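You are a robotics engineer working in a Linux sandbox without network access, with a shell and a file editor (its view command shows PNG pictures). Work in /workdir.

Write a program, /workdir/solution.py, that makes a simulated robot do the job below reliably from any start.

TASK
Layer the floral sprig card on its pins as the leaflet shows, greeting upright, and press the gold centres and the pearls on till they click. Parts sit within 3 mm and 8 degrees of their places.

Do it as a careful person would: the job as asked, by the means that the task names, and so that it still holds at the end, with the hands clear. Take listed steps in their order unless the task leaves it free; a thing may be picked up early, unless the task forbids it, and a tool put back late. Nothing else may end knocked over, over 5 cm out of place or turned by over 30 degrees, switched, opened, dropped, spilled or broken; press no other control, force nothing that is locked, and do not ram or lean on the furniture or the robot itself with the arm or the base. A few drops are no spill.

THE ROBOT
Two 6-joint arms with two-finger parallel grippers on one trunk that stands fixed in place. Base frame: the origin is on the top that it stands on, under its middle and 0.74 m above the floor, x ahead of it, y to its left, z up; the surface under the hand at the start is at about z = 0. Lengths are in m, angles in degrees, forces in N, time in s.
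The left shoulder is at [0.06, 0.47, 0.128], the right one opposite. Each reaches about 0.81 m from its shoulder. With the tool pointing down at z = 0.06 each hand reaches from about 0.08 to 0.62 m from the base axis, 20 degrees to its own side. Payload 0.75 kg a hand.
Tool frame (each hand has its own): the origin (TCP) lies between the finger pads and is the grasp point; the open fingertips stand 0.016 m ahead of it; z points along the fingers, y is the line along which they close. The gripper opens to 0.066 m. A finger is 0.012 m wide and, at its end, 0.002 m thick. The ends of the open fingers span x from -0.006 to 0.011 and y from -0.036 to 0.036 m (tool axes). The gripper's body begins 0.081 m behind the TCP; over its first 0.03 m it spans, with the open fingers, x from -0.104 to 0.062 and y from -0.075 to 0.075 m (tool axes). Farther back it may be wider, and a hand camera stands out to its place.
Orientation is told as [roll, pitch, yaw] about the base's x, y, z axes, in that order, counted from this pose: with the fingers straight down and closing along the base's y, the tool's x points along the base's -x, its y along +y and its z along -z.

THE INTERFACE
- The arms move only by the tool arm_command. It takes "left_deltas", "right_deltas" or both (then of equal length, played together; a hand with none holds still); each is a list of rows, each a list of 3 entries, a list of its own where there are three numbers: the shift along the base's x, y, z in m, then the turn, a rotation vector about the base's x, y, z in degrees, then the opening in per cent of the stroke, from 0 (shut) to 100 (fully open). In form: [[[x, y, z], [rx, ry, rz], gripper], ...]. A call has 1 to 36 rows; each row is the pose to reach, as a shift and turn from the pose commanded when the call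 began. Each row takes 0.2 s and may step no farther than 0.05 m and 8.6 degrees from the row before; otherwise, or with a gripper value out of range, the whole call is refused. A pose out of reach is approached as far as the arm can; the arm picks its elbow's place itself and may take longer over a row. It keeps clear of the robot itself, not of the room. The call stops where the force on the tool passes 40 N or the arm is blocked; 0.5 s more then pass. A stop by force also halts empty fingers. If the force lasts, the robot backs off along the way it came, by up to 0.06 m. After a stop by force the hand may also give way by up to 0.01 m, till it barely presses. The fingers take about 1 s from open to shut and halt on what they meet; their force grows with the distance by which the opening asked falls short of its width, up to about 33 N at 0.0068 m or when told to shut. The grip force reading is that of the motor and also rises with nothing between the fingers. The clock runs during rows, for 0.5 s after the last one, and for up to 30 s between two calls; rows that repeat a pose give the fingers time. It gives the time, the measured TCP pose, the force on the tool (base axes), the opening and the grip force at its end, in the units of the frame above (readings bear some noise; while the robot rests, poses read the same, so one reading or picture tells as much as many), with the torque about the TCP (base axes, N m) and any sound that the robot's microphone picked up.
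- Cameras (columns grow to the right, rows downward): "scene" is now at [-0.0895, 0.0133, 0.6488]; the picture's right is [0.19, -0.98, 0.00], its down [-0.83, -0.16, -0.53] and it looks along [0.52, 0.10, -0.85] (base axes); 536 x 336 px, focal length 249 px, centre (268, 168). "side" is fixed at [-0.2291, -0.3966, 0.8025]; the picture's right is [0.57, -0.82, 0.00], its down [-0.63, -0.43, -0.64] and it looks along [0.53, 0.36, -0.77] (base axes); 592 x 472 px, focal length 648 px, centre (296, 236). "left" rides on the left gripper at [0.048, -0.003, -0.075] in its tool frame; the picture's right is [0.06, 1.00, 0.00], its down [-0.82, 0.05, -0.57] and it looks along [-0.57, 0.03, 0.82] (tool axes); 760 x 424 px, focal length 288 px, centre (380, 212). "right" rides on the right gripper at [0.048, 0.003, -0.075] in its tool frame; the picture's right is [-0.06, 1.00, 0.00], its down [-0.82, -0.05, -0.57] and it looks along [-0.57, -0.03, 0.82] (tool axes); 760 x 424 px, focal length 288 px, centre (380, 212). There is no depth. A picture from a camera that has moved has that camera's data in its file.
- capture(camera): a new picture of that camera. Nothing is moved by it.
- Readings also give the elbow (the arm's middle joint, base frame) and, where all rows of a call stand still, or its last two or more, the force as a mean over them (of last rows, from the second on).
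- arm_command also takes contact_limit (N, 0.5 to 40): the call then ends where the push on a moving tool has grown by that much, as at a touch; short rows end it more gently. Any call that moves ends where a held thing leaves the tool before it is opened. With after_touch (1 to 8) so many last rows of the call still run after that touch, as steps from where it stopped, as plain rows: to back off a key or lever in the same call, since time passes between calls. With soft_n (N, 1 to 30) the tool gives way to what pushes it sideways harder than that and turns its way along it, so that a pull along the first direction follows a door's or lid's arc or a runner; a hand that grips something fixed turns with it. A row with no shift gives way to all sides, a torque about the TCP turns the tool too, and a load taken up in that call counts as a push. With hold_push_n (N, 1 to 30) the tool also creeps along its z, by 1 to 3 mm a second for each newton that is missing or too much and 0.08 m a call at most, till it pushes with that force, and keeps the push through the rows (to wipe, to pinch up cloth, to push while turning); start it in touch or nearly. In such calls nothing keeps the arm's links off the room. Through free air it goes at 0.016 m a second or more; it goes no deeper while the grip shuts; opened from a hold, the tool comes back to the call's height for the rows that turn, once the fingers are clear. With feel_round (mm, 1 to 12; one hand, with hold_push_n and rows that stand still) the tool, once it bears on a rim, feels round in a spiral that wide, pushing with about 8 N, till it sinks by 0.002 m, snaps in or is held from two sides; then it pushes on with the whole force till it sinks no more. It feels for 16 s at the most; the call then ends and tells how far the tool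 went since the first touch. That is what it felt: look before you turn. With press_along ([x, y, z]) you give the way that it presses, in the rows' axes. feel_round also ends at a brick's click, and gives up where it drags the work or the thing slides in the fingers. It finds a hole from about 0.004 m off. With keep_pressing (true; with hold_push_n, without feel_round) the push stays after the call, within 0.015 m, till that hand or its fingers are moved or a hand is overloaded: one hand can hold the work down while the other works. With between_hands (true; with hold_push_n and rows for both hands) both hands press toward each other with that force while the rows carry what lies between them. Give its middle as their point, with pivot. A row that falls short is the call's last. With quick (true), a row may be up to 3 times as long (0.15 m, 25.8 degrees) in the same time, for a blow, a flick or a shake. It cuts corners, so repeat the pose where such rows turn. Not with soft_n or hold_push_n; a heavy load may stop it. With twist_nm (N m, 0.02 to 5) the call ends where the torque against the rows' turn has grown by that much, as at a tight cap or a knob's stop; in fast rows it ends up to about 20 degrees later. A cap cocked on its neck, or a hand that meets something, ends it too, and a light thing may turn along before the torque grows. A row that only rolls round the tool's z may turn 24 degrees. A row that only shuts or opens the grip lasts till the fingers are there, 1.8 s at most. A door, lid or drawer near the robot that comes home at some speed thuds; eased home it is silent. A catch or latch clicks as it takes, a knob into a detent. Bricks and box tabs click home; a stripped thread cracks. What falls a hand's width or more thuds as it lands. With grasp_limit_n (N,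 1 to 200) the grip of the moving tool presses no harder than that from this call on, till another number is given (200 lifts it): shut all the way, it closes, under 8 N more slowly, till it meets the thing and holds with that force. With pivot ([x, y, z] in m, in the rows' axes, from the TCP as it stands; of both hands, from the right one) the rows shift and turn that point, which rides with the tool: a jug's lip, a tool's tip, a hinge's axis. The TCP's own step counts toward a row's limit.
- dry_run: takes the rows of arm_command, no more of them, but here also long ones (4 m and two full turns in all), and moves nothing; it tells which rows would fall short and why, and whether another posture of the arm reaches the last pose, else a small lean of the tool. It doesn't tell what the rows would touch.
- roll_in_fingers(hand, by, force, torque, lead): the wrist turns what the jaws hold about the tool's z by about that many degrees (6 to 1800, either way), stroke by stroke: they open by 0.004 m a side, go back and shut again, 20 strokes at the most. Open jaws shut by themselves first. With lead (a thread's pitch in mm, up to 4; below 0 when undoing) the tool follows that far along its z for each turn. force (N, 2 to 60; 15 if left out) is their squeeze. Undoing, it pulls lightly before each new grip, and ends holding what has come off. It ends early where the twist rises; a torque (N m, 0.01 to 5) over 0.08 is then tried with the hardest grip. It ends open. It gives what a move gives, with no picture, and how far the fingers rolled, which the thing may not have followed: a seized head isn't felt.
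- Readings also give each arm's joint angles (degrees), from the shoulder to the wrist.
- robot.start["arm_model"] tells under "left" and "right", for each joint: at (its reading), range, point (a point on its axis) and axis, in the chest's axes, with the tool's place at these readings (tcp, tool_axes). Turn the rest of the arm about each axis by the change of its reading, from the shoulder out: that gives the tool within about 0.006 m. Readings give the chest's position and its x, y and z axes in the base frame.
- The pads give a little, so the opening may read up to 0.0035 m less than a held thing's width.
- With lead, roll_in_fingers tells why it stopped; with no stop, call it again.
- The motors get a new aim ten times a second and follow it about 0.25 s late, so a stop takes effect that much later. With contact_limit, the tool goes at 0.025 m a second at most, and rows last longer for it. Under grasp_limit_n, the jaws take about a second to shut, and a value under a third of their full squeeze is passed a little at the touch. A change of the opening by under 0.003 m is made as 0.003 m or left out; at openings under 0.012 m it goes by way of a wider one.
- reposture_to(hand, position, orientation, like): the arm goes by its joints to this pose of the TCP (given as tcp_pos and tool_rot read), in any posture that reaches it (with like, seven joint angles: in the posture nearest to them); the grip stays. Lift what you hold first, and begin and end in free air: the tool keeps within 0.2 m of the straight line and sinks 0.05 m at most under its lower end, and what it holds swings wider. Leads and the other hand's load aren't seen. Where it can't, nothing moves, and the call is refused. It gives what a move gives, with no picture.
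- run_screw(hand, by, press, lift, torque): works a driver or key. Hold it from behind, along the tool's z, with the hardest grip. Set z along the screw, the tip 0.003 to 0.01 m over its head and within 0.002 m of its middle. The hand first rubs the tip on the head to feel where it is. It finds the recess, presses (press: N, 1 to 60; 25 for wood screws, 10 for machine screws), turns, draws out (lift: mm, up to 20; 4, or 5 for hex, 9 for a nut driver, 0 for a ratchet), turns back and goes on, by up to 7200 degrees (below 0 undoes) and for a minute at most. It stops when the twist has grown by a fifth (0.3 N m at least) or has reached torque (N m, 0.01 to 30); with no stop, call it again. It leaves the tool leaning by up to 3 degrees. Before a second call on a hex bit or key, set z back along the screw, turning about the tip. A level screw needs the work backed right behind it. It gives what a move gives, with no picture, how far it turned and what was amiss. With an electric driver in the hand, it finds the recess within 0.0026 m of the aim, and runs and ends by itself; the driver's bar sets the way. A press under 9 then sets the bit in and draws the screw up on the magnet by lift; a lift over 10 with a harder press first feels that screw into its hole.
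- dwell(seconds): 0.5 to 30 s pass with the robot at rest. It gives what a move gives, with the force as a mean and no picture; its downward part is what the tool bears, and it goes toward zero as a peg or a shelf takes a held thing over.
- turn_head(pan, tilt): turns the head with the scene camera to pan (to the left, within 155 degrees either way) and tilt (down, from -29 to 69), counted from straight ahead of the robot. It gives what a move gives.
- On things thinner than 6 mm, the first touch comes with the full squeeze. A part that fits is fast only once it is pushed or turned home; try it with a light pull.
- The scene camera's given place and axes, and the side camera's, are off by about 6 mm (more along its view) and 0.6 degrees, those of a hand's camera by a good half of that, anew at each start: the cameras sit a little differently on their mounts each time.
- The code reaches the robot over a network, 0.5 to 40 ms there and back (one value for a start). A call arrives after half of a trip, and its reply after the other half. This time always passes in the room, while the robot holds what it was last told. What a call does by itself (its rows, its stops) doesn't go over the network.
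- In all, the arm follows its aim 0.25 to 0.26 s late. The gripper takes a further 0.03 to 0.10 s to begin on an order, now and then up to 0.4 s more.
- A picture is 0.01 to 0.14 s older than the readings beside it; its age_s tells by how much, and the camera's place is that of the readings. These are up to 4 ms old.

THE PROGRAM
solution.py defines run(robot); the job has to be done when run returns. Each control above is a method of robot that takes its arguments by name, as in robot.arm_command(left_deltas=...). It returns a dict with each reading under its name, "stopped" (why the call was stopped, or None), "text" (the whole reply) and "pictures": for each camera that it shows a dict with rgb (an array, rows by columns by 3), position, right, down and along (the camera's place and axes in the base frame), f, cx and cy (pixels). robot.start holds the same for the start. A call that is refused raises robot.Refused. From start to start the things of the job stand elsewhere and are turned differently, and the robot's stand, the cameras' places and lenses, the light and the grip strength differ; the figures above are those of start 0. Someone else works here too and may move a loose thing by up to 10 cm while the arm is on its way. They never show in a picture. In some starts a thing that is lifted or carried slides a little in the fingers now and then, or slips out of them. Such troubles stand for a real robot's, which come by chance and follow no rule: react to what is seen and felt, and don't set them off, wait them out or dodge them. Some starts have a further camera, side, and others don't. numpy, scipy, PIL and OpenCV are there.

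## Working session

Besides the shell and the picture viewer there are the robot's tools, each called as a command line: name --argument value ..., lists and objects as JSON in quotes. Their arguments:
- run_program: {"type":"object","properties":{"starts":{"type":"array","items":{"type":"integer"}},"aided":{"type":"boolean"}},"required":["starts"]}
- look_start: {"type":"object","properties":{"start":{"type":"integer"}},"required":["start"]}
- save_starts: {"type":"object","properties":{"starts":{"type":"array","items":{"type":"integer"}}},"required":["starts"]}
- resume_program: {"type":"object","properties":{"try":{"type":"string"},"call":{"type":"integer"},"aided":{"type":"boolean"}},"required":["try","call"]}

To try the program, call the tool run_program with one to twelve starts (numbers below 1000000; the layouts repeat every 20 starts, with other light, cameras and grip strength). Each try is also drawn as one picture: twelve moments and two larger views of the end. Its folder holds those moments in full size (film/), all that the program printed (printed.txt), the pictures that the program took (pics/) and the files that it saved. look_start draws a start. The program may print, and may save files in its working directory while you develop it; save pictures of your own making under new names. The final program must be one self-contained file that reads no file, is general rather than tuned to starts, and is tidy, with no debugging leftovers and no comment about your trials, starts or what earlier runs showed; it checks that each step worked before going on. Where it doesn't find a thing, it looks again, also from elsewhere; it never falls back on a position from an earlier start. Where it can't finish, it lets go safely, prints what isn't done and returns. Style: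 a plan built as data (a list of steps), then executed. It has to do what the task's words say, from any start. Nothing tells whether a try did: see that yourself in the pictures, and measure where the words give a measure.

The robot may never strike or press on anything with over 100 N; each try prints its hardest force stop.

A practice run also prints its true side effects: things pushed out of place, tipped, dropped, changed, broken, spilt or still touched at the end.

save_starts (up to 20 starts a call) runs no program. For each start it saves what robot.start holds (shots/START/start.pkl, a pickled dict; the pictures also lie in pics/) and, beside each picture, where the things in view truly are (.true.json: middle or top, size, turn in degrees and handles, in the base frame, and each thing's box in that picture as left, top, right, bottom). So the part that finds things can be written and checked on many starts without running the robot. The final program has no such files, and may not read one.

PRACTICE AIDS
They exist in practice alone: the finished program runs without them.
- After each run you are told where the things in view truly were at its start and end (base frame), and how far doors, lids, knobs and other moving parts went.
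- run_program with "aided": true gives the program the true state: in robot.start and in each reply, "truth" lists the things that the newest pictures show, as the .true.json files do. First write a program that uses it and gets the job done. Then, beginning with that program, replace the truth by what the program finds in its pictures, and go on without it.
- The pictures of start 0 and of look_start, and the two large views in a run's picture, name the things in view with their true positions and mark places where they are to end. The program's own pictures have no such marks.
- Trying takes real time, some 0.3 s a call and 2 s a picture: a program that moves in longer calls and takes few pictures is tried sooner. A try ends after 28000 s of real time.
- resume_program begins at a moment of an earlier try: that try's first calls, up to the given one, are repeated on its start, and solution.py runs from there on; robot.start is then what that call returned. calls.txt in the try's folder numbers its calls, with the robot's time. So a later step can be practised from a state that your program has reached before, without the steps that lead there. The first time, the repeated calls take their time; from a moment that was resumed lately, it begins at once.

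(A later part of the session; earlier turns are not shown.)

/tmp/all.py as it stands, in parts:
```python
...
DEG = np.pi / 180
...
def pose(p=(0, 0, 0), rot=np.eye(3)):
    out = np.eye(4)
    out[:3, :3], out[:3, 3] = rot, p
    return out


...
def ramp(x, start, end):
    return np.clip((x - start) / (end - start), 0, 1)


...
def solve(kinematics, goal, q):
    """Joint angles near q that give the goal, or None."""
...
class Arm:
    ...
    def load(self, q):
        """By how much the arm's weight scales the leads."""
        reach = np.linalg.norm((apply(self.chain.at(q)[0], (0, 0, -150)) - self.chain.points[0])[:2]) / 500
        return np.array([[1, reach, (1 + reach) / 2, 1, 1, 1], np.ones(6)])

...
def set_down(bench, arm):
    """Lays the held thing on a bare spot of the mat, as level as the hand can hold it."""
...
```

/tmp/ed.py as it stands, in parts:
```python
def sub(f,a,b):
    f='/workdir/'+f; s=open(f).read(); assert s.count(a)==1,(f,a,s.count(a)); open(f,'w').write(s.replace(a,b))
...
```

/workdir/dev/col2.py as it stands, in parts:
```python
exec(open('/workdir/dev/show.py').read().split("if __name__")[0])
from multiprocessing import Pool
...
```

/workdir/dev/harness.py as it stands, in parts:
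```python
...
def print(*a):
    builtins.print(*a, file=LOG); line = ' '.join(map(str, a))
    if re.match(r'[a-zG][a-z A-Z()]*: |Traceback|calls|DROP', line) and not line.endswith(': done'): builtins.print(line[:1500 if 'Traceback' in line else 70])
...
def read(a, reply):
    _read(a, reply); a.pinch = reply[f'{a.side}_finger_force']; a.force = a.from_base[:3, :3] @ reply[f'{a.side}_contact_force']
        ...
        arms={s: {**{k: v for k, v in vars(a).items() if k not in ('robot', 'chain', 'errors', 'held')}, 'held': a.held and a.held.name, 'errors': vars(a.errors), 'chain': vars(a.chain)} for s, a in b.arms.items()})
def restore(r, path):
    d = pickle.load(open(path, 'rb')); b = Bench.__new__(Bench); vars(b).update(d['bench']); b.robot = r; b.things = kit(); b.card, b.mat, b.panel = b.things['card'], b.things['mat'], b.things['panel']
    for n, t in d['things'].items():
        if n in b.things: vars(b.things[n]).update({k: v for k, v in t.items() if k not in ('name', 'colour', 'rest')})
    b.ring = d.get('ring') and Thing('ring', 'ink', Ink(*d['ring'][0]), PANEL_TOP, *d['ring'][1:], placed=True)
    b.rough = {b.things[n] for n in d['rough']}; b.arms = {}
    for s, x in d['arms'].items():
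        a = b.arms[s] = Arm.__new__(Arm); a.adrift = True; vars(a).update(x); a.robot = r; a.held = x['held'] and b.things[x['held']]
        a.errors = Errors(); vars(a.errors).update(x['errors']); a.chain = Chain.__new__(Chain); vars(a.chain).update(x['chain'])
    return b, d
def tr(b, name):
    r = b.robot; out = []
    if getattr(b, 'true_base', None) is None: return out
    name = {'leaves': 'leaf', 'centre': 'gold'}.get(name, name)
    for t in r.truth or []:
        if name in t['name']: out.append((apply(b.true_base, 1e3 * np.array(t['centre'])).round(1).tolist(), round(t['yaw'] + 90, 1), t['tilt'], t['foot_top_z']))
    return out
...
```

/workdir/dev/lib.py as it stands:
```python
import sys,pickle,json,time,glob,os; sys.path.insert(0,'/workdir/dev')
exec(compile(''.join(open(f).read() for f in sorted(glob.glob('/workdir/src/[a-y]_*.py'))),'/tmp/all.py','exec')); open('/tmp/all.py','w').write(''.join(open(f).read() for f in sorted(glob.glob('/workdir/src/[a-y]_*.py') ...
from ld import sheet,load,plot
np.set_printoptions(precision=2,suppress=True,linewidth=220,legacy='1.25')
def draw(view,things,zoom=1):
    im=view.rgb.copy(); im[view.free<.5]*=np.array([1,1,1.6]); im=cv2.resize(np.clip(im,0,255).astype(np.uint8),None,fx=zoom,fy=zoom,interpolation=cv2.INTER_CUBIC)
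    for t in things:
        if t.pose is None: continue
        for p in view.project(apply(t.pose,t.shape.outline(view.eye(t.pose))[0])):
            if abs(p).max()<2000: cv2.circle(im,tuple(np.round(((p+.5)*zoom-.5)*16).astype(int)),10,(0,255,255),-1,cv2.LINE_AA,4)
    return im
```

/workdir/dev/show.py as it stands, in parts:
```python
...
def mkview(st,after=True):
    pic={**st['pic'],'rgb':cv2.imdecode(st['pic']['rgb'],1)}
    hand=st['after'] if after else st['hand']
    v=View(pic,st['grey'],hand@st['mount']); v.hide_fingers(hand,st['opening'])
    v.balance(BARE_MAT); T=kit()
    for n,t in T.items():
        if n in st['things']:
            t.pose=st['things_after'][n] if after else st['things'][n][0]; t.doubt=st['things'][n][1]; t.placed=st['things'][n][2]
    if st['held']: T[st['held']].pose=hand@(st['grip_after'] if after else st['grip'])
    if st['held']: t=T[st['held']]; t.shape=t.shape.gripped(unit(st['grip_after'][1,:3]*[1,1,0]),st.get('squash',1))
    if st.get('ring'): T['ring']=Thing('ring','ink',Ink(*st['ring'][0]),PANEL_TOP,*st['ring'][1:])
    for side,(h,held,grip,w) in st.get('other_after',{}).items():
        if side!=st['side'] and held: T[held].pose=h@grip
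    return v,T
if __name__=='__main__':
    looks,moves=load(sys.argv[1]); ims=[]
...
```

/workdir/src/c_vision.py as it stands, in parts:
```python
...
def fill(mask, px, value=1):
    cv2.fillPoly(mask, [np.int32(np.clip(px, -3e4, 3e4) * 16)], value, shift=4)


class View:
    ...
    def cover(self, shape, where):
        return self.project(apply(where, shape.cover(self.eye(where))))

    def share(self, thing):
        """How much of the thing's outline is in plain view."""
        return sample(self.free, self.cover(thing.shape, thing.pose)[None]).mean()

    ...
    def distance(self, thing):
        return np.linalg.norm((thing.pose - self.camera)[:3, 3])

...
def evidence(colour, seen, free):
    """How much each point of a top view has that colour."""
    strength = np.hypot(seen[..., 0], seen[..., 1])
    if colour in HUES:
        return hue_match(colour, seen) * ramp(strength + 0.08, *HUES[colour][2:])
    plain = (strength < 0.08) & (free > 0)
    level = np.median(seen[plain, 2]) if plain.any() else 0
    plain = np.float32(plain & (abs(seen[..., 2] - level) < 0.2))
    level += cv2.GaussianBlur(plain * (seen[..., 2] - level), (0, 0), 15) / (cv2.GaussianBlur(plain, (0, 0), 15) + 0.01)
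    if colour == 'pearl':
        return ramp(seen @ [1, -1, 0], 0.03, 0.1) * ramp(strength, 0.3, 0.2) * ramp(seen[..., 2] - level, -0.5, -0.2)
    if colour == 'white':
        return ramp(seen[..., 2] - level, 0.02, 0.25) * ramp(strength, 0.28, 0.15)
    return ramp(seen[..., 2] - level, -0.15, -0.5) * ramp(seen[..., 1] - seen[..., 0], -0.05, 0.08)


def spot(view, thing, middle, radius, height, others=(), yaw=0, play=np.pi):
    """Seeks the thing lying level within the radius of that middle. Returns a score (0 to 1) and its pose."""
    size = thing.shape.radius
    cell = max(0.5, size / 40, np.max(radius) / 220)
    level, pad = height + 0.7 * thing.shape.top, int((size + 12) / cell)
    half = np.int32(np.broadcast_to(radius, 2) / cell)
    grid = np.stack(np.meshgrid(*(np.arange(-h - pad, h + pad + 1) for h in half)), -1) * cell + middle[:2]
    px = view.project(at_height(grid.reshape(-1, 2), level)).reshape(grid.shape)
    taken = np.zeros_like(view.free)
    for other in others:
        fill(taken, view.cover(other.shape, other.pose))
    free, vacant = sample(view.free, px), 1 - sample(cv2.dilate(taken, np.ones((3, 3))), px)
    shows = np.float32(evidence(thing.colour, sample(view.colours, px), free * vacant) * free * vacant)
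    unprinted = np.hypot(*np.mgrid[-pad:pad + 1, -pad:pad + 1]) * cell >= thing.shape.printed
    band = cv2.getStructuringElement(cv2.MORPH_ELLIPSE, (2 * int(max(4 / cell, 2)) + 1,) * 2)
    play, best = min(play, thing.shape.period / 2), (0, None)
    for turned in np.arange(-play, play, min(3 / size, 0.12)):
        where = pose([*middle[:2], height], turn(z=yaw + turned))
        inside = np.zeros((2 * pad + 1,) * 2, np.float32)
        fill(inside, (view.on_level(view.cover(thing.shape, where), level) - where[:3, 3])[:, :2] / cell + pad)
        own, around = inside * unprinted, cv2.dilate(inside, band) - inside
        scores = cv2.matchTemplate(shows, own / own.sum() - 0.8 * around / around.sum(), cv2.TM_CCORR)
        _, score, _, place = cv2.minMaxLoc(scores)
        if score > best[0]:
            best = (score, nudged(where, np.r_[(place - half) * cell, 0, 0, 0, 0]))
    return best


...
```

```bash
cd /workdir; grep -n -A22 "grasp banner" runs/030_start39/log.txt | cut -c1-200 | head -90; echo ======; grep -n -A12 "grasp banner" runs/030_start45/log.txt | cut -c1-200 | head -70; grep -h "grasp banner" runs/030*/log.txt runs/028*/log.txt
```

```text
403: grasp banner right at [  0.3 158.3  23. ] yaw 0 lean 6 width 18.1
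404-  look 149 call 594 r at [  1. 158.  56.] innov [-0.35  0.02  0.17] hits 496 / 589
405-   examine banner True 127 145 moved [-0.3  0.   0. ] to [ -0.2 158.4  23. ] [-0.  0.  0.]
406-  look 150 call 597 r at [  1. 158.  25.] innov [0.02 0.06 0.11] hits 289 / 312
407-  settle False xy [1.3 0.9 2.8] z [-2.   3.6 -4.8] rot [-0.3 -0.8 -0.1] F [-8.  6. -5.]
408-banner: something is in the way
409-  TROUBLE truth [([0.0, 158.0, 25.0], 0.0, 0, [0.023, 0.028])]
410-CHECKPOINT 599 step 14 clock 751.7
411-  settle True xy [0.  0.3 0.9 0.3 0.8 0.7 0.9] z [16.5 14.   9.4  6.4  6.2  3.2  0.5] rot [-0.9 -1.1  0. ] F [-8.  7. -4.]
412-CHECKPOINT 606 step 14 clock 758.5
413: grasp banner right at [ -0.3 158.4  23. ] yaw 0 lean 0 width 18.1
414-  look 151 call 608 r at [ 19. 158.  56.] innov [ 0.01 -0.06  0.11] hits 552 / 649
415-   examine banner True 159 176 moved [-0.  0.  0.] to [ -0.5 158.5  23. ] [-0.   0.   0.1]
416-  look 152 call 611 r at [ 18. 158.  24.] innov [-0.11  0.12  0.08] hits 332 / 358
417-  settle False xy [0.7 0.6 0.9] z [-1.7  1.3 -2.2] rot [-0.1 -0.1 -0.4] F [ 1.  0. -6.]
418-  settle True xy [0.9 0.6 0.5] z [-2.2  2.4  0.6] rot [-0.3 -0.1 -0.5] F [-19.  14.  -2.]
419-  squeezed (8, 13.559999999999999) opening 23.9 pinch 9.6
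420-banner: the fingers missed it
421-  TROUBLE truth [([0.0, 158.0, 25.0], 0.0, 0, [0.023, 0.028])]
422-CHECKPOINT 617 step 14 clock 772.2
423-  settle True xy [0.  1.  0.6 0.3 0.2 0.1 0.6 0.8] z [22.  21.3 15.2 12.8 10.8  8.4  5.  -0.1] rot [-1.1 -1.6  0.1] F [-16.  12.  -2.]
424-CHECKPOINT 625 step 14 clock 779.9
425: grasp banner right at [ -0.4 158.5  23. ] yaw 0 lean 0 width 18.1
426-  look 153 call 627 r at [ 17. 157.  58.] innov [ 0.02 -0.01  0.1 ] hits 590 / 700
427-   examine banner True 157 176 moved [-0. -0.  0.] to [ -0.4 158.5  23. ] [-0.   0.   0.1]
428-  look 154 call 630 r at [ 18. 159.  30.] innov [ 0.1  -0.06 -0.02] hits 355 / 384
429-  settle True xy [0.7 1.5 0.6] z [-7.   2.8  0.8] rot [ 0.2 -0.1 -0.3] F [-15.  12.  -3.]
430-  settle True xy [0.6] z [0.8] rot [ 0.2 -0.1 -0.3] F [-15.  12.  -3.]
431-  squeezed (8, 13.559999999999999) opening 23.9 pinch 7.6
432-banner: the fingers missed it
433-  TROUBLE truth [([0.0, 158.0, 25.0], 0.0, 0, [0.023, 0.028])]
434-CHECKPOINT 634 step 14 clock 790.9
435-  settle True xy [0.  1.3 0.5 0.8 1.1 1.  0.6 1.5] z [22.1 21.4 17.4 15.4 12.2  9.2  5.   0.8] rot [-0.6 -0.7  0. ] F [-7.  5. -3.]
436-CHECKPOINT 642 step 14 clock 798.6
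437: grasp banner right at [ -0.4 158.5  23. ] yaw 0 lean 0 width 18.1
438-  look 155 call 644 r at [ 21. 158.  57.] innov [ 0.07 -0.05  0.01] hits 569 / 665
439-   examine banner True 161 176 moved [-0. -0.  0.] to [ -0.4 158.5  23. ] [-0.   0.   0.1]
440-  look 156 call 647 r at [ 17. 156.  27.] innov [ 0.12 -0.03 -0.46] hits 360 / 382
441-  settle False xy [2.9 0.8 1.1] z [-5.   2.9  1.5] rot [-0.1  0.4  0.2] F [-0.  0. -7.]
442-  settle False xy [1.1 1.4 0.1] z [ 1.5 -1.4  1.4] rot [-0.3  0.2  0.1] F [-6.  5.  3.]
443-  squeezed (8, 13.559999999999999) opening 23.9 pinch 8.6
444-banner: the fingers missed it
445-  TROUBLE truth [([0.0, 158.0, 25.0], 0.0, 0, [0.023, 0.028])]
446-CHECKPOINT 653 step 14 clock 811.5
447-  settle True xy [0.  0.4 1.  0.7 1.5 1.9 0.7 0.2] z [22.7 21.5 16.2  9.9  8.4  6.9  3.6 -1.8] rot [-0.8 -1.1  0.2] F [-10.   5.  -4.]
448-CHECKPOINT 661 step 14 clock 819.3
449: grasp banner right at [ -0.4 158.4  23. ] yaw 0 lean 0 width 18.1
450-  look 157 call 663 r at [ 19. 156.  60.] innov [-0.19 -0.17  0.21] hits 611 / 708
451-   examine banner True 153 176 moved [-0.  0.  0.] to [ -0.4 158.4  23. ] [-0.  0.  0.]
452-  look 158 call 666 r at [ 18. 159.  27.] innov [-0.06  0.1   0.2 ] hits 343 / 364
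453-  settle False xy [0.9 0.9 1.2] z [-4.3  5.5 -1.5] rot [0.4 0.3 0.1] F [-5.  4. -6.]
454-  settle True xy [1.2 1.  0.7] z [-1.5  1.5 -0.5] rot [ 0.2  0.1 -0. ] F [-3.  3. -5.]
455-  squeezed (8, 13.559999999999999) opening 17.5 pinch 7.5
456-  settle True xy [0.  0.8 0.7 1.3] z [ 8.   6.6  3.2 -1.1] rot [-0.  -0.3 -0.1] F [-9.  6. -4.]
457-  look 159 call 677 r at [ 18. 158.  54.] innov [-0.09  0.05  0.09] hits 549 / 622 grip [-17.76  -0.05   0.98] is [ -0.23 158.29  53.48] [0.  0.5 0.1] 171 179
458-  look 160 call 679 r at [ 17. -42.  38.] innov [-0.06  0.18  0.02] hits 621 / 732 grip [-17.81  -0.06   1.03] is [ -1.31 -41.97  37.21] [ 0.4  0.3 -0.1] 168 179
459-  settle True xy [0.4 0.4 0.1 0.5] z [-5.2  1.3 -1.8  0.4] rot [-0.1  0.9 -0.2] F [ 3. -1.  2.]
460-  look 161 call 683 r at [ 17. -42.  33.] innov [ 0.13 -0.02 -0.01] hits 577 / 705 grip [-17.85  -0.05   1.04] is [ -0.44 -41.96  31.53] [ 0.1 -0.5  0.2] 148 178
461-  settle True xy [0.6 0.9 0.1] z [ 0.   0.  -0.1] rot [ 0.   1.  -0.2] F [-6.  1.  1.]
462-  look 162 call 687 r at [ 18. -42.  27.] innov [-0.11 -0.1  -0.01] hits 573 / 669 grip [-17.75  -0.09   1.07] is [  0.31 -42.35  25.99] [ 0.5 -0.7  0.3] 162 179
463-  look 163 call 689 r at [ 18. -42.  23.] innov [0.11 0.04 0.18] hits 540 / 654 grip [-17.78  -0.08   0.99] is [  0.39 -42.21  21.98] [ 0.3 -1.1  0.3] 144 179
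464-  look 164 call 691 r at [ 18. -42.  21.] innov [-0.09  0.11 -0.01] hits 524 / 641 grip [-17.8   -0.07   0.95] is [  0.2  -42.15  19.7 ] [ 0.1 -1.2  0.4] 149 179
465-  settle True xy [0.  0.7 0.4] z [6.  3.3 0.6] rot [-0.1 -0.4  0. ] F [-8.  2. -4.]
466-   examine banner True 172 176 moved [ 0.4 -0.1 -0.5] to [  0.4 -42.1  15.8] [0.1 0.1 0.4]
467-  look 165 call 697 r at [ 18. -42.  52.] innov [0.01 0.19 0.11] hits 932 / 1075
468-PLACED banner [ 0.4 -0.1 -0.5] 0.4 truth [([1.0, -43.0, 19.0], 0.0, 0, [0.016, 0.021])]
469-banner: done
470-CHECKPOINT 697 step 15 clock 855.2
471- grasp pearl 2 right at [153.3 177.1   9. ] yaw 37 lean 0 width 11.8
======
444: grasp banner right at [ -0.5 158.4  23. ] yaw 180 lean 18 width 18.1
445-   examine pearl 2 True 58 70 moved [ 0.3 -0.6  0. ] to [ 98.1 163.6   9. ] [ 0.   0.  -2.9]
446-  look 167 call 743 r at [ 17. 158.  56.] innov [-1.72 -0.99  0.53] hits 633 / 873
447-   examine banner True 88 147 moved [-0.2 -0.   0. ] to [ -0.8 158.4  23. ] [-0.   0.   0.2]
448-  look 168 call 746 r at [ 18. 158.  24.] innov [-0.07  0.45  0.42] hits 336 / 503
449-  settle True xy [1.  0.7] z [-1.8  0.7] rot [ 0.2 -0.   0.1] F [ 13. -14.  -1.]
450-  settle True xy [0.7] z [0.7] rot [ 0.2 -0.   0.1] F [ 13. -14.  -1.]
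451-  squeezed (8, 13.559999999999999) opening 23.9 pinch 6.4
452-banner: the fingers missed it
453-  TROUBLE truth [([0.0, 158.0, 25.0], 0.0, 0, [0.023, 0.028])]
454-CHECKPOINT 749 step 14 clock 971.1
455-  settle True xy [0.  0.7 1.1 1.1 1.3 0.5] z [19.4 16.5  9.6  5.4  3.  -0.8] rot [-0.4 -0.2 -0.4] F [-8.  8. -5.]
456-CHECKPOINT 755 step 14 clock 976.8
457: grasp banner right at [ -0.9 158.4  23. ] yaw -180 lean 18 width 18.1
458-  look 169 call 757 r at [ 18. 160.  56.] innov [-0.33 -0.03 -0.43] hits 667 / 863
459-   examine banner True 87 146 moved [-0.1 -0.   0. ] to [ -1.  158.3  23. ] [-0.   0.   0.2]
460-  look 170 call 760 r at [ 18. 157.  28.] innov [ 0.22 -0.23 -0.33] hits 380 / 544
461-  settle False xy [1.5 0.5 1. ] z [-5.4  1.6 -1.3] rot [-0.1 -0.2  0.3] F [-6.  6. -5.]
462-  settle True xy [1.  0.4] z [-1.3  0.8] rot [ 0.3 -0.1  0.4] F [ 10. -10.   1.]
463-  squeezed (8, 13.559999999999999) opening 23.9 pinch 5.8
464-banner: the fingers missed it
465-  TROUBLE truth [([0.0, 158.0, 25.0], 0.0, 0, [0.023, 0.028])]
466-CHECKPOINT 765 step 14 clock 989.0
467-  settle True xy [0.  0.6 1.3 1.1 0.3] z [21.2 17.7 13.3  7.4  2.1] rot [-0.2 -0.  -0.4] F [-6.  6. -6.]
468-CHECKPOINT 770 step 14 clock 994.3
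469: grasp banner right at [ -0.9 158.3  23. ] yaw -180 lean 18 width 18.1
470-  look 171 call 772 r at [ 17. 160.  59.] innov [0.16 0.11 0.32] hits 698 / 894
471-   examine banner True 91 149 moved [-0.  0.  0.] to [ -1.  158.4  23. ] [-0.   0.   0.2]
472-  look 172 call 775 r at [ 16. 158.  27.] innov [-0.16 -0.24 -0.22] hits 372 / 522
473-  settle False xy [0.9 0.9 0.5] z [-4.   4.1 -3.1] rot [0.3 0.1 0.2] F [-12.  14.  -4.]
474-  settle True xy [0.5 0.8] z [-3.1  0.5] rot [0.5 0.6 0.3] F [ 0. -0.  1.]
475-  squeezed (8, 13.559999999999999) opening 23.9 pinch 5.9
476-banner: the fingers missed it
477-  TROUBLE truth [([0.0, 158.0, 25.0], 0.0, 0, [0.023, 0.028])]
478-CHECKPOINT 780 step 14 clock 1006.4
479-  settle True xy [0.  0.3 0.3 0.7 0.7 1.5 1.5 2. ] z [22.1 20.8 17.1 10.7  5.2  4.1  2.8 -1.5] rot [-0.9 -1.1 -0.2] F [-12.  13.  -3.]
480-CHECKPOINT 788 step 14 clock 1014.0
481: grasp banner right at [ -1.  158.4  23. ] yaw -180 lean 18 width 18.1
482-  look 173 call 790 r at [ 17. 159.  62.] innov [ 0.22  0.43 -0.07] hits 738 / 941
483-   examine banner True 89 149 moved [-0. -0.  0.] to [ -1.  158.4  23. ] [-0.   0.   0.2]
484-  look 174 call 793 r at [ 15. 157.  29.] innov [ 0.28 -0.08 -0.02] hits 388 / 548
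485-  settle True xy [2.7 0.7] z [-6.   0.6] rot [0.2 0.6 0. ] F [-3.  4.  2.]
486-  settle True xy [0.7] z [0.6] rot [0.2 0.6 0. ] F [-3.  4.  2.]
487-  squeezed (8, 13.559999999999999) opening 23.9 pinch 6.9
488-banner: the fingers missed it
489-  TROUBLE truth [([0.0, 158.0, 25.0], 0.0, 0, [0.023, 0.028])]
490-CHECKPOINT 796 step 14 clock 1023.7
491-  settle True xy [0.  0.6 0.2 0.2 0.2 0.3] z [22.1 15.4 10.   5.6  2.7  0.4] rot [-0.9 -1.  -0.1] F [-0. -0. -6.]
492-CHECKPOINT 802 step 14 clock 1029.6
493: grasp banner right at [ -0.9 158.4  23. ] yaw -180 lean 18 width 18.1
494-  look 175 call 804 r at [ 16. 157.  61.] innov [-0.28  0.27  0.08] hits 752 / 958
495-   examine banner True 91 151 moved [-0. -0.  0.] to [ -0.9 158.3  23. ] [-0.   0.   0.2]
496-  look 176 call 807 r at [ 18. 157.  29.] innov [-0.21 -0.19 -0.13] hits 405 / 552
497-  settle False xy [1.3 1.4 0.5] z [-6.5  2.2 -1.2] rot [-0.2 -0.1  0. ] F [-17.  18.  -2.]
498-  settle False xy [0.5 0.5 0.4] z [-1.2 -1.   1.1] rot [0.  0.2 0. ] F [-1.  2.  2.]
499-  squeezed (8, 13.559999999999999) opening 23.9 pinch 8.1
500-banner: the fingers missed it
501-  TROUBLE truth [([0.0, 157.0, 25.0], 0.0, 0, [0.023, 0.028])]
502-CHECKPOINT 813 step 14 clock 1042.8
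503-  settle True xy [0.  0.7 0.9 1.4 1.5 0.6 0.3 0.5] z [22.6 17.5 13.8  9.8  7.8  4.4  2.8  1.6] rot [-0.7 -0.4 -0. ] F [-3.  3. -5.]
504-CHECKPOINT 821 step 14 clock 1050.7
505: grasp banner right at [ -0.8 158.3  23. ] yaw -180 lean 18 width 18.1
506-  look 177 call 823 r at [ 16. 157.  57.] innov [-0.   -0.13  0.12] hits 722 / 918
507-   examine banner True 88 147 moved [-0.1  0.  -0. ] to [ -1.  158.4  23. ] [-0.   0.   0.2]
508-  look 178 call 826 r at [ 15. 158.  31.] innov [-0.03  0.17 -0.2 ] hits 418 / 577
509-  settle False xy [2.5 1.2 1.2] z [-9.   0.8  2.9] rot [0.7 0.7 0.1] F [-9. 10.  2.]
510-  settle True xy [1.2 0.7 0.4] z [ 2.9 -1.9  0.1] rot [0.4 0.4 0.1] F [-3.  3.  2.]
511-  squeezed (8, 13.559999999999999) opening 23.9 pinch 6.9
512-banner: the fingers missed it
513-  TROUBLE truth [([0.0, 157.0, 25.0], 0.0, 0, [0.023, 0.028])]
 grasp banner right at [  0.3 158.4  23. ] yaw 0 lean 6 width 18.1
 grasp banner right at [  0.3 158.3  23. ] yaw 0 lean 6 width 18.1
 grasp banner right at [ -0.3 158.4  23. ] yaw 0 lean 0 width 18.1
 grasp banner right at [ -0.4 158.5  23. ] yaw 0 lean 0 width 18.1
 grasp banner right at [ -0.4 158.5  23. ] yaw 0 lean 0 width 18.1
 grasp banner right at [ -0.4 158.4  23. ] yaw 0 lean 0 width 18.1
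 grasp banner right at [ -0.5 158.3  23. ] yaw 0 lean 6 width 18.1
 grasp banner right at [ -2.4 156.9  23. ] yaw -1 lean 6 width 18.1
 grasp banner left at [  0.1 157.3  23. ] yaw 179 lean 6 width 18.1
 grasp banner right at [ -0.8 158.5  23. ] yaw 0 lean 6 width 18.1
 grasp banner left at [  0.6 158.4  23. ] yaw 179 lean 6 width 18.1
 grasp banner right at [ -0.5 158.4  23. ] yaw 180 lean 18 width 18.1
 grasp banner right at [ -0.9 158.4  23. ] yaw -180 lean 18 width 18.1
 grasp banner right at [ -0.9 158.3  23. ] yaw -180 lean 18 width 18.1
 grasp banner right at [ -1.  158.4  23. ] yaw -180 lean 18 width 18.1
 grasp banner right at [ -0.9 158.4  23. ] yaw -180 lean 18 width 18.1
 grasp banner right at [ -0.8 158.3  23. ] yaw -180 lean 18 width 18.1
 grasp banner right at [ -0.8 158.3  23. ] yaw -180 lean 18 width 18.1
 grasp banner right at [ -0.9 158.3  23. ] yaw -180 lean 18 width 18.1
 grasp banner right at [171.2   4.9   9. ] yaw 0 lean 0 width 18.1
 grasp banner right at [170.8   5.    9.1] yaw -180 lean 0 width 18.1
 grasp banner right at [ -0.6 158.5  23. ] yaw 0 lean 6 width 18.1
 grasp banner left at [  0.2 157.1  23. ] yaw 179 lean 12 width 18.1grep: runs/028*/log.txt: No such file or directory
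```

```bash
cd /workdir; cat > dev/off.py <<'E'
exec(open('/workdir/dev/show.py').read().split("if __name__")[0])
_h=open('/workdir/dev/harness.py').read()
exec(_h[_h.index('def restore'):_h.index('def tr(')])
def ck(run,call): return restore(None,f'/workdir/runs/{run}/ck_{call}.pkl')[0]
E
cat > dev/t7.py <<'E'
exec(open('/workdir/dev/off.py').read())
b=ck('030_start47',660); a=b.arms['left']
print(a.q/DEG, a.chain.range.T/DEG)
def follow(poses,openings=None):
    q=a.q
    for g in poses:
        q=solve(a.truly,g,np.maximum(q,a.BENT)); print(g[:3,3],None if q is None else q/DEG)
        if q is None: break
    raise SystemExit
a.follow=follow; a.adrift=False
set_down(b,a)
E
python3 dev/t7.py
```

```text
[ 65.87  40.6   69.76 -31.65  41.42  40.61] [[-175. -104.    2. -175. -105. -175.]
 [ 175.   70.  178.  175.  126.  175.]]
[107.09 126.47  54.93] [ 65.88  39.6   68.74 -30.68  43.25  39.32]
[107.09 126.47  62.  ] [ 65.88  39.14  68.16 -30.22  44.2   38.69]
[107.05 126.46  62.  ] [ 65.99  39.54  67.24 -30.2   45.41  39.32]
[106.99 126.44  62.  ] [ 66.16  40.24  65.65 -30.12  47.43  40.32]
[106.9  126.42  62.  ] [ 66.37  41.26  63.33 -29.92  50.27  41.64]
[106.78 126.39  62.  ] [ 66.58  42.68  60.17 -29.56  53.95  43.24]
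[106.64 126.35  62.  ] [ 66.76  44.58  56.02 -28.97  58.49  45.07]
[106.47 126.31  62.  ] [ 66.87  47.09  50.64 -28.13  63.95  47.11]
[106.3  126.27  62.  ] [ 66.88  49.96  44.56 -27.19  69.6   49.05]
[106.13 126.23  62.  ] [ 66.8   53.39  37.4  -26.16  75.64  50.87]
[105.96 126.19  62.  ] [ 66.62  57.99  27.9  -25.08  82.68  52.43]
[105.79 126.14  62.  ] None
```

```bash
cd /workdir; cp -r src /tmp/src_v7; cat /tmp/ed.py; grep -n -B8 -A14 "not in the fingers" runs/030_start40/log.txt | cut -c1-220; grep -n -B14 -A6 "missed its pin" runs/030_start39/log.txt | cut -c1-200
```

```text
def sub(f,a,b):
    f='/workdir/'+f; s=open(f).read(); assert s.count(a)==1,(f,a,s.count(a)); open(f,'w').write(s.replace(a,b))
def between(f,a,b,new):
    f='/workdir/'+f; s=open(f).read(); assert s.count(a)==1,(f,a,s.count(a)); i=s.index(a); j=s.index(b,i) if b else len(s); open(f,'w').write(s[:i]+new+s[j:])
137-   examine large pink True 120 125 moved [-0.  0. -0.] to [216.  47.  21.] [-0.   0.  -0.1]
138-  look 52 call 187 r at [217.  48.  28.] innov [-0.07 -0.21  0.16] hits 560 / 687
139-  settle True xy [0.1 0.8 0.4] z [-3.9  1.  -0.6] rot [ 0.3 -0.   0.4] F [-4.  5. -2.]
140-  settle True xy [0.4] z [-0.6] rot [ 0.3 -0.   0.4] F [-4.  5. -2.]
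141-   call 191 ['stopped in row 3 (right hand): the held thing left the tool; the commanded pose is now the measured one']
142-  squeezed (12, 38.495289073197924) opening 37.4 pinch 0.6
143-  settle True xy [0.  1.2] z [8.  0.8] rot [-0.6 -0.9 -0. ] F [-4.  2. -6.]
144-  look 53 call 195 r at [214.  51.  55.] innov [ 0.09 -0.15  0.18] hits 426 / 590 grip [0.29 1.43 4.48] is [213.86  49.55  50.75] [0.9 1.3 0.3] 19 130
145:large pink (pink pin): it is not in the fingers
146-  TROUBLE truth [([217.0, 47.0, 26.0], -1.0, 0, [0.021, 0.031])]
147-CHECKPOINT 195 step 5 clock 268.4
148-  look 54 call 196 r at [214.  51.  55.] innov [-0.02  0.02  0.05] hits 428 / 591 grip [0.29 1.43 4.48] is [213.84  49.57  50.81] [0.9 1.3 0.3] 20 131
149-CHECKPOINT 196 step 5 clock 268.4
150-  look 55 call 199 r at [245.  33.  91.] innov [-0.29  0.12 -0.37] hits 618 / 740
151-  look 56 call 201 r at [190.  64.  89.] innov [-0.13  0.41  0.01] hits 533 / 600
152-   locate large pink [214.  50.] True [215.7  47.4  20.8] up [ 0. -0.  1.] yaw -1 (1.0, 0.1) truth [([217.0, 47.0, 26.0], -1.0, 0, [0.021, 0.031])] cpu 3
153- grasp large pink right at [215.7  47.4  20.8] yaw -19 lean 0 width 43.5
154-  look 57 call 203 r at [214.  49.  60.] innov [-0.28 -0.01  0.04] hits 770 / 919
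155-   examine large pink True 119 125 moved [ 0. -0. -0.] to [215.7  47.4  20.6] [ 0.   0.  -0.6]
156-  look 58 call 206 r at [215.  50.  29.] innov [ 0.13  0.02 -0.11] hits 539 / 658
157-  settle True xy [1.2 1.  0.6] z [-4.8  1.3 -0.4] rot [0.2 0.2 0.4] F [-2.  2. -4.]
158-  settle True xy [0.6] z [-0.4] rot [0.2 0.2 0.4] F [-2.  2. -4.]
159-   call 210 ['stopped in row 2 (right hand): the held thing left the tool; the commanded pose is now the measured one']
25-  look 10 call 37 r at [-151.  -10.   50.] innov [ 0.21 -0.12  0.17] hits 266 / 285
26-  look 11 call 39 r at [-154.  -10.   33.] innov [-0.03  0.06  0.23] hits 234 / 254
27-  settle True xy [2.6 1.7] z [-5.7  0.5] rot [ 0.5 -0.  -0.2] F [11. -4.  4.]
28-  squeezed (20,) opening 0.8 pinch 32.4
29-  look 12 call 49 l at [-45. -12. 124.] innov [-0.31  1.04 -1.25] hits 273 / 357 grip [-1.32 -6.76 70.84] is [-2.51  2.9  66.84] [  0.1 -21.1   1.4] 153 194
30-  settle True xy [1.7 2.  0.5] z [-5.8 -2.2  0.8] rot [ 0.6 -0.1 -0.6] F [-1.  0.  3.]
31-  look 13 call 52 l at [-45. -11. 124.] innov [ 0.13  0.11 -0.18] hits 297 / 439 grip [-1.41 -6.54 71.45] is [-3.87  1.87 59.08] [  0.2 -19.3   0.6] 160 205
32-  settle True xy [1.4 1.5 2.1 0.9 0.5] z [-6.4  0.4 -2.5 -0.1 -0.4] rot [ 0.2 -0.2  0. ] F [-2.  1. -2.]
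33-  look 14 call 57 l at [-44. -11. 123.] innov [ 1.   -0.03 -0.15] hits 295 / 379 grip [-1.11 -7.09 71.16] is [-2.16  0.17 53.11] [  0. -20.   0.] 157 200
34-  settle True xy [1.  1.  0.7 0.7 0.3] z [ 0.1  2.3 -0.7  0.2  0.3] rot [-0.1 -0.3  0. ] F [-2.  3. -8.]
35-  look 15 call 62 l at [-44. -12. 124.] innov [ 0.17 -0.17  0.18] hits 302 / 382 grip [-1.06 -6.94 71.28] is [-3.31  0.52 52.8 ] [  0.5 -19.9  -0.2] 161 205
36-  look 16 call 64 l at [-43. -12. 124.] innov [ 0.35 -0.01  0.02] hits 312 / 382 grip [-1.03 -6.52 70.78] is [-2.69  0.08 47.67] [ -0.1 -20.1   0. ] 159 204
37-  settle True xy [0.1 2.2 0.8] z [-3.9 -4.2 -0.9] rot [ 0.9 -0.2  0.2] F [ 1. -0. -4.]
38-  look 17 call 67 l at [-43. -12. 124.] innov [ 0.22  0.06 -0.05] hits 315 / 383 grip [-1.21 -4.93 70.98] is [-2.62  0.39 46.32] [ -0.7 -19.1   0. ] 156 205
39:panel: it missed its pin
40-  TROUBLE truth [([-3.0, -1.0, 49.0], 0.0, 19, [0.02, 0.077])]
41-CHECKPOINT 67 step 0 clock 104.5
42-CHECKPOINT 67 step 0 clock 104.5
43-  look 18 call 70 l at [-45. -11. 122.] innov [-0.74  0.24 -0.6 ] hits 256 / 324 grip [-2.56 -7.12 70.71] is [-3.09 -0.04 72.92] [  0.1 -21.1  -0.3] 139 183
44-  settle True xy [1.1 1.5 0.5] z [-11.9  -5.6   0.7] rot [-0.   1.2 -0. ] F [ 3. -3.  2.]
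45-  look 19 call 73 l at [-45. -11. 123.] innov [-0.08  0.05  0.21] hits 266 / 340 grip [-2.16 -7.32 70.41] is [-2.99  0.35 59.83] [  0.7 -20.7  -0.1] 146 195
```

```bash
cd /workdir; grep -n -B8 -A10 "centre (orange pin): something" runs/030_start45/log.txt | cut -c1-200; grep -n -B16 -A3 "missed its pins" runs/030_start45/log.txt runs/030_start38/log.txt | cut -d/ -f3- | cut -c1-210
```

```text
326-PLACED centre 2 [ 0.5 -0.1  1.5] -0.3 truth [([-42.0, 4.0, 37.0], -14.0, 0, [0.03, 0.044]), ([-50.0, 102.0, 16.0], 0.0, 0, [0.009, 0.023]), ([0.0, 102.0, 16.0], 0.0, 0, [0.009, 0.023])]
327-centre (pink pin): done
328-CHECKPOINT 563 step 12 clock 702.2
329- grasp centre 1 right at [ -0.7 102.8   9. ] yaw -43 lean 12 width 12.5
330-  look 129 call 566 r at [ -1. 103.  47.] innov [-0.02 -0.14  0.22] hits 566 / 658
331-   examine centre 1 True 74 74 moved [ 0. -0.  0.] to [ -0.6 102.7   9. ] [ 0.  -0.  -2.7]
332-  look 130 call 569 r at [  0. 101.  18.] innov [-0.38 -0.29 -0.06] hits 421 / 531
333-  settle False xy [1.8 2.  1.9] z [-3.8  1.9 -5.2] rot [-0.4 -0.5 -0.1] F [-7.  5. -2.]
334:centre (orange pin): something is in the way
335-  TROUBLE truth [([-43.0, 4.0, 36.0], -13.0, 0, [0.029, 0.043]), ([-50.0, 102.0, 16.0], 0.0, 0, [0.009, 0.023]), ([0.0, 102.0, 16.0], 0.0, 0, [0.009, 0.023])]
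336-CHECKPOINT 571 step 12 clock 719.2
337-  settle True xy [0.  1.1 0.5 1.7 0.2 0.7 0.3 1.4] z [24.6 23.8 21.2 19.9 16.  13.3  6.8  2.4] rot [-0.7 -0.8  0.1] F [-17.  14.  -2.]
338-CHECKPOINT 579 step 12 clock 726.8
339- grasp centre 1 left at [ -0.8 102.7   9. ] yaw -143 lean 18 width 12.5
340-  look 131 call 582 l at [ -3. 103.  49.] innov [-1.38  0.69  0.22] hits 493 / 692
341-   examine centre 1 True 74 74 moved [ 0.1  0.  -0. ] to [ -0.7 102.7   9. ] [ 0.  -0.  -2.7]
342-  look 132 call 585 l at [ -0. 101.  17.] innov [-0.02  0.05 -0.13] hits 437 / 629
343-  settle True xy [1.6 1.  0.5] z [-3.1  2.   0.3] rot [-0.1 -0.2  0.1] F [18. 11. -4.]
344-  settle True xy [0.5] z [0.3] rot [-0.1 -0.2  0.1] F [18. 11. -4.]
log.txt-386-  look 146 call 660 l at [-47. 107.  50.] innov [ 0.43  0.09 -0.03] hits 588 / 855
log.txt-387-   examine centre 3 True 74 74 moved [ 0.  0. -0.] to [-49.3 105.5   8.9] [-0.  -0.   1.6]
log.txt-388-  look 147 call 663 l at [-47. 107.  22.] innov [ 0.11 -0.26  0.01] hits 359 / 521
log.txt-389-  settle True xy [2.6 0.7 0.5] z [-7.7  1.9 -0.3] rot [ 0.4 -0.4  0.1] F [ 7.  5. -5.]
log.txt-390-  settle True xy [0.5] z [-0.3] rot [ 0.4 -0.4  0.1] F [ 7.  5. -5.]
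log.txt-391-  squeezed (20, 6.0) opening 12.2 pinch 15.0
log.txt-392-  settle True xy [0.  0.6 0.6 0.7] z [ 8.   7.6  3.4 -1.2] rot [-0.4  0.5  0. ] F [10.  7. -4.]
log.txt-393-  look 148 call 672 l at [-49. 104.  42.] innov [ 0.16 -0.24  0.03] hits 454 / 647 grip [ 3.35 -0.03  4.95] is [-49.95 102.78  36.03] [ 0.7 -1.2  1.4] 46 46
log.txt-394-  look 149 call 674 l at [47.  7. 48.] innov [-1.17  0.94 -0.26] hits 501 / 622 grip [ 3.41 -0.07  4.97] is [44.75  7.3  42.37] [ -0.2  -0.2 -40. ] 37 47
log.txt-395-  settle True xy [2.2 0.3] z [-2.4  0.8] rot [ 0.2 -0.2 -0.1] F [-3. -2.  2.]
log.txt-396-  look 150 call 676 l at [49.  9. 45.] innov [ 0.11 -0.09 -0.16] hits 469 / 604 grip [ 3.47 -0.09  4.98] is [46.85  8.53 39.06] [  0.1  -0.1 -39.9] 40 48
log.txt-397-  settle True xy [0.3] z [0.] rot [ 0.2 -0.3 -0.1] F [-3. -2.  2.]
log.txt-398-  look 151 call 678 l at [49.  9. 42.] innov [-0.21  0.01  0.13] hits 485 / 593 grip [ 3.56 -0.09  5.01] is [47.46  8.67 36.06] [ -1.3  -0.1 -39.8] 46 48
log.txt-399-  look 152 call 680 l at [51.  9. 42.] innov [-0.02 -0.05  0.03] hits 456 / 580 grip [ 3.59 -0.1   5.14] is [49.11  9.23 35.66] [ -1.    0.4 -39.6] 44 48
log.txt-400-  look 153 call 682 l at [54. 10. 40.] innov [ 0.01  0.02 -0.15] hits 466 / 560 grip [ 3.85 -0.08  5.35] is [51.49  9.79 34.02] [ -2.4   2.6 -39.7] 40 48
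log.txt-401-  look 154 call 684 l at [55. 10. 39.] innov [-0.   -0.   -0.06] hits 413 / 567 grip [4.94 0.04 6.4 ] is [51.98 10.08 31.56] [-19.6  21.1 -43.1] 55 60
log.txt:402:centre (yellow pin): it missed its pins
log.txt-403-  TROUBLE truth [([-43.0, 4.0, 36.0], -13.0, 0, [0.029, 0.043]), ([54.0, 9.0, 39.0], -41.0, 27, [0.029, 0.05]), ([2.0, 20.0, 36.0], 24.0, 0, [0.029, 0.043])]
log.txt-404-CHECKPOINT 684 step 13 clock 878.6
log.txt-405-  look 155 call 685 l at [55. 10. 39.] innov [-0.03 -0.01 -0.03] hits 429 / 571 grip [5.1  0.05 6.21] is [51.74 10.08 31.65] [-20.   22.  -43.8] 58 65
--
log.txt-279-   examine centre 1 True 71 72 moved [0. 0. 0.] to [-210.1  170.6    9. ] [-0.  -0.  -2.9]
log.txt-280-  look 106 call 410 l at [-211.  171.   20.] innov [ 0.24 -0.32  1.17] hits 152 / 201
log.txt-281-  settle False xy [1.4 1.2 0.6] z [-5.8  1.7 -1. ] rot [ 0.7  0.  -0.2] F [ 1.  2. -5.]
log.txt-282-  settle True xy [0.6 1.  0.3] z [-1.   0.8  0.1] rot [ 0.6  0.  -0.1] F [ 5.  6. -4.]
log.txt-283-  squeezed (20, 6.0) opening 12.3 pinch 18.1
log.txt-284-  settle True xy [0.  1.2 1.9 0.3] z [8.  4.6 2.8 0.7] rot [-0.3  0.2  0. ] F [ 0. -0. -7.]
log.txt-285-  look 107 call 421 l at [-210.  169.   43.] innov [-0.05  0.08 -0.02] hits 81 / 87 grip [-0.91 -0.01  5.22] is [-209.15  169.66   37.8 ] [ 0.1  0.1 -2.9] 36 41
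log.txt-286-  look 108 call 423 l at [-44.   6.  50.] innov [-1.56  0.06 -0.08] hits 399 / 515 grip [-0.84  0.02  5.19] is [-43.63   5.92  44.64] [  0.1   0.7 -60. ] 33 42
log.txt-287-  settle True xy [1.7 0.7] z [-4.6  0.9] rot [-0.2 -1.  -0. ] F [-1.  0.  2.]
log.txt-288-  look 109 call 425 l at [-43.   6.  44.] innov [0.14 0.09 0.03] hits 376 / 490 grip [-0.75  0.02  5.17] is [-42.63   5.74  39.17] [  0.1   1.1 -59.9] 32 42
log.txt-289-  settle True xy [0.7 0.5 0.7 0.1] z [0.  0.2 0.5 0.4] rot [-0.7 -1.  -0.2] F [2. 2. 0.]
log.txt-290-  look 110 call 430 l at [-44.   5.  37.] innov [-0.16 -0.05  0.08] hits 336 / 436 grip [-0.6   0.03  5.09] is [-44.08   4.86  32.37] [ -1.2   2.1 -59.9] 34 42
log.txt-291-  look 111 call 432 l at [-44.   5.  37.] innov [-0.07  0.01 -0.01] hits 345 / 436 grip [-0.43  0.02  4.94] is [-44.18   4.98  32.52] [ -1.9   3.2 -60.1] 35 42
log.txt-292-  look 112 call 434 l at [-44.   5.  37.] innov [ 0.14 -0.03  0.02] hits 357 / 436 grip [-0.3   0.01  4.73] is [-44.21   5.09  32.74] [ -2.4   3.7 -60.2] 36 41
log.txt-293-  look 113 call 436 l at [-44.   5.  37.] innov [0.01 0.03 0.09] hits 353 / 437 grip [-0.15 -0.    4.53] is [-44.21   5.22  32.93] [ -2.7   4.3 -60.1] 37 41
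log.txt-294-  look 114 call 438 l at [-44.   6.  37.] innov [-0.02 -0.11 -0.03] hits 349 / 432 grip [-0.17  0.    4.33] is [-44.05   5.39  32.8 ] [ -2.8   4.2 -60. ] 37 41
log.txt:295:centre (pink pin): it missed its pins
log.txt-296-  TROUBLE truth [([-44.0, 5.0, 41.0], 10.0, 3, [0.034, 0.048]), ([106.0, 147.0, 16.0], 81.0, 0, [0.009, 0.023]), ([81.0, 179.0, 16.0], 39.0, 0, [0.009, 0.023])]
log.txt-297-CHECKPOINT 438 step 11 clock 558.2
log.txt-298-  look 115 call 439 l at [-44.   5.  37.] innov [ 0.13 -0.33 -0.28] hits 139 / 434 grip [-0.26  0.04  4.12] is [-43.84   5.04  32.72] [ -2.4   3.  -60. ] 36 40
```

```bash
cd /workdir; cat > /tmp/e1.py <<'E'
exec(open('/tmp/ed.py').read())
sub('src/c_vision.py',"ramp(seen @ [1, -1, 0], 0.03, 0.1) * ramp(strength, 0.3, 0.2) *","ramp(seen @ [1, -1, 0], 0.01, 0.09) * ramp(strength, 0.21, 0.14) *")
sub('src/c_vision.py','''def spot(view,''','''def coloured(view, thing):
    """How much of the thing's area in the picture has its colour."""
    inside = np.zeros_like(view.free)
    fill(inside, view.cover(thing.shape, thing.pose))
    inside *= view.free
    return np.sum(evidence(thing.colour, view.colours, view.free) * inside) / (inside.sum() + 1)


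def spot(view,''')
E
python3 /tmp/e1.py
cat > dev/col3.py <<'E'
exec(open('/workdir/dev/show.py').read().split("if __name__")[0])
from multiprocessing import Pool
def one(run):
    looks,_=load(run); cv2.setNumThreads(1); out=defaultdict(list)
    first=None
    for k,st in enumerate(looks[:150]):
        if first is None and k>=8: first={n:p for n,p in st['things_after'].items()}
        if k<8 or k%3 or st['held']: continue
        v,T=mkview(st)
        for n,t in T.items():
            if n in ('card','mat','ring') or t.pose is None: continue
            if not t.placed and n not in st['rough'] and v.distance(t)<220 and v.share(t)>.8:
                out[n.rstrip(' 123')].append(coloured(v,t))
            if n.startswith(('leaves','small','large')) and t.placed and first[n] is not None:
                for f in ('pearl 1','centre 1'):
                    w=replace(T[f],pose=pose((*first[n][:2,3],9)))
                    if v.distance(w)<220 and v.share(w)>.8: out['wood as '+f].append(coloured(v,w))
    return out
tot=defaultdict(list)
with Pool(2) as p:
    for r in p.imap(one,[os.path.basename(d) for d in sorted(glob.glob('runs/030*'))+sorted(glob.glob('runs/028*'))]):
        for k in r: tot[k]+=r[k]
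for k in sorted(tot): print(k,len(tot[k]),np.percentile(tot[k],(0,2,10,50,90,98,100)))
E
python3 dev/col3.py
```

```text
banner 14 [0.38 0.42 0.54 0.71 0.75 0.77 0.77]
centre 92 [0.51 0.55 0.58 0.64 0.72 0.76 0.8 ]
large orange 25 [0.58 0.6  0.65 0.71 0.73 0.76 0.77]
large pink 24 [0.81 0.81 0.9  0.96 0.97 0.97 0.97]
large yellow 30 [0.61 0.7  0.77 0.83 0.84 0.85 0.85]
leaves 24 [0.96 0.96 0.96 0.96 0.97 0.97 0.97]
panel 6 [0.71 0.71 0.71 0.72 0.74 0.74 0.74]
pearl 86 [0.   0.1  0.49 0.87 0.97 0.99 0.99]
small orange 33 [0.58 0.6  0.63 0.69 0.74 0.75 0.75]
small pink 44 [0.9  0.9  0.91 0.95 0.96 0.96 0.96]
small yellow 29 [0.77 0.77 0.78 0.84 0.86 0.86 0.87]
wood as centre 1 126 [0.   0.   0.   0.01 0.01 0.02 0.04]
wood as pearl 1 130 [0.   0.   0.   0.02 0.06 0.1  0.13]
```

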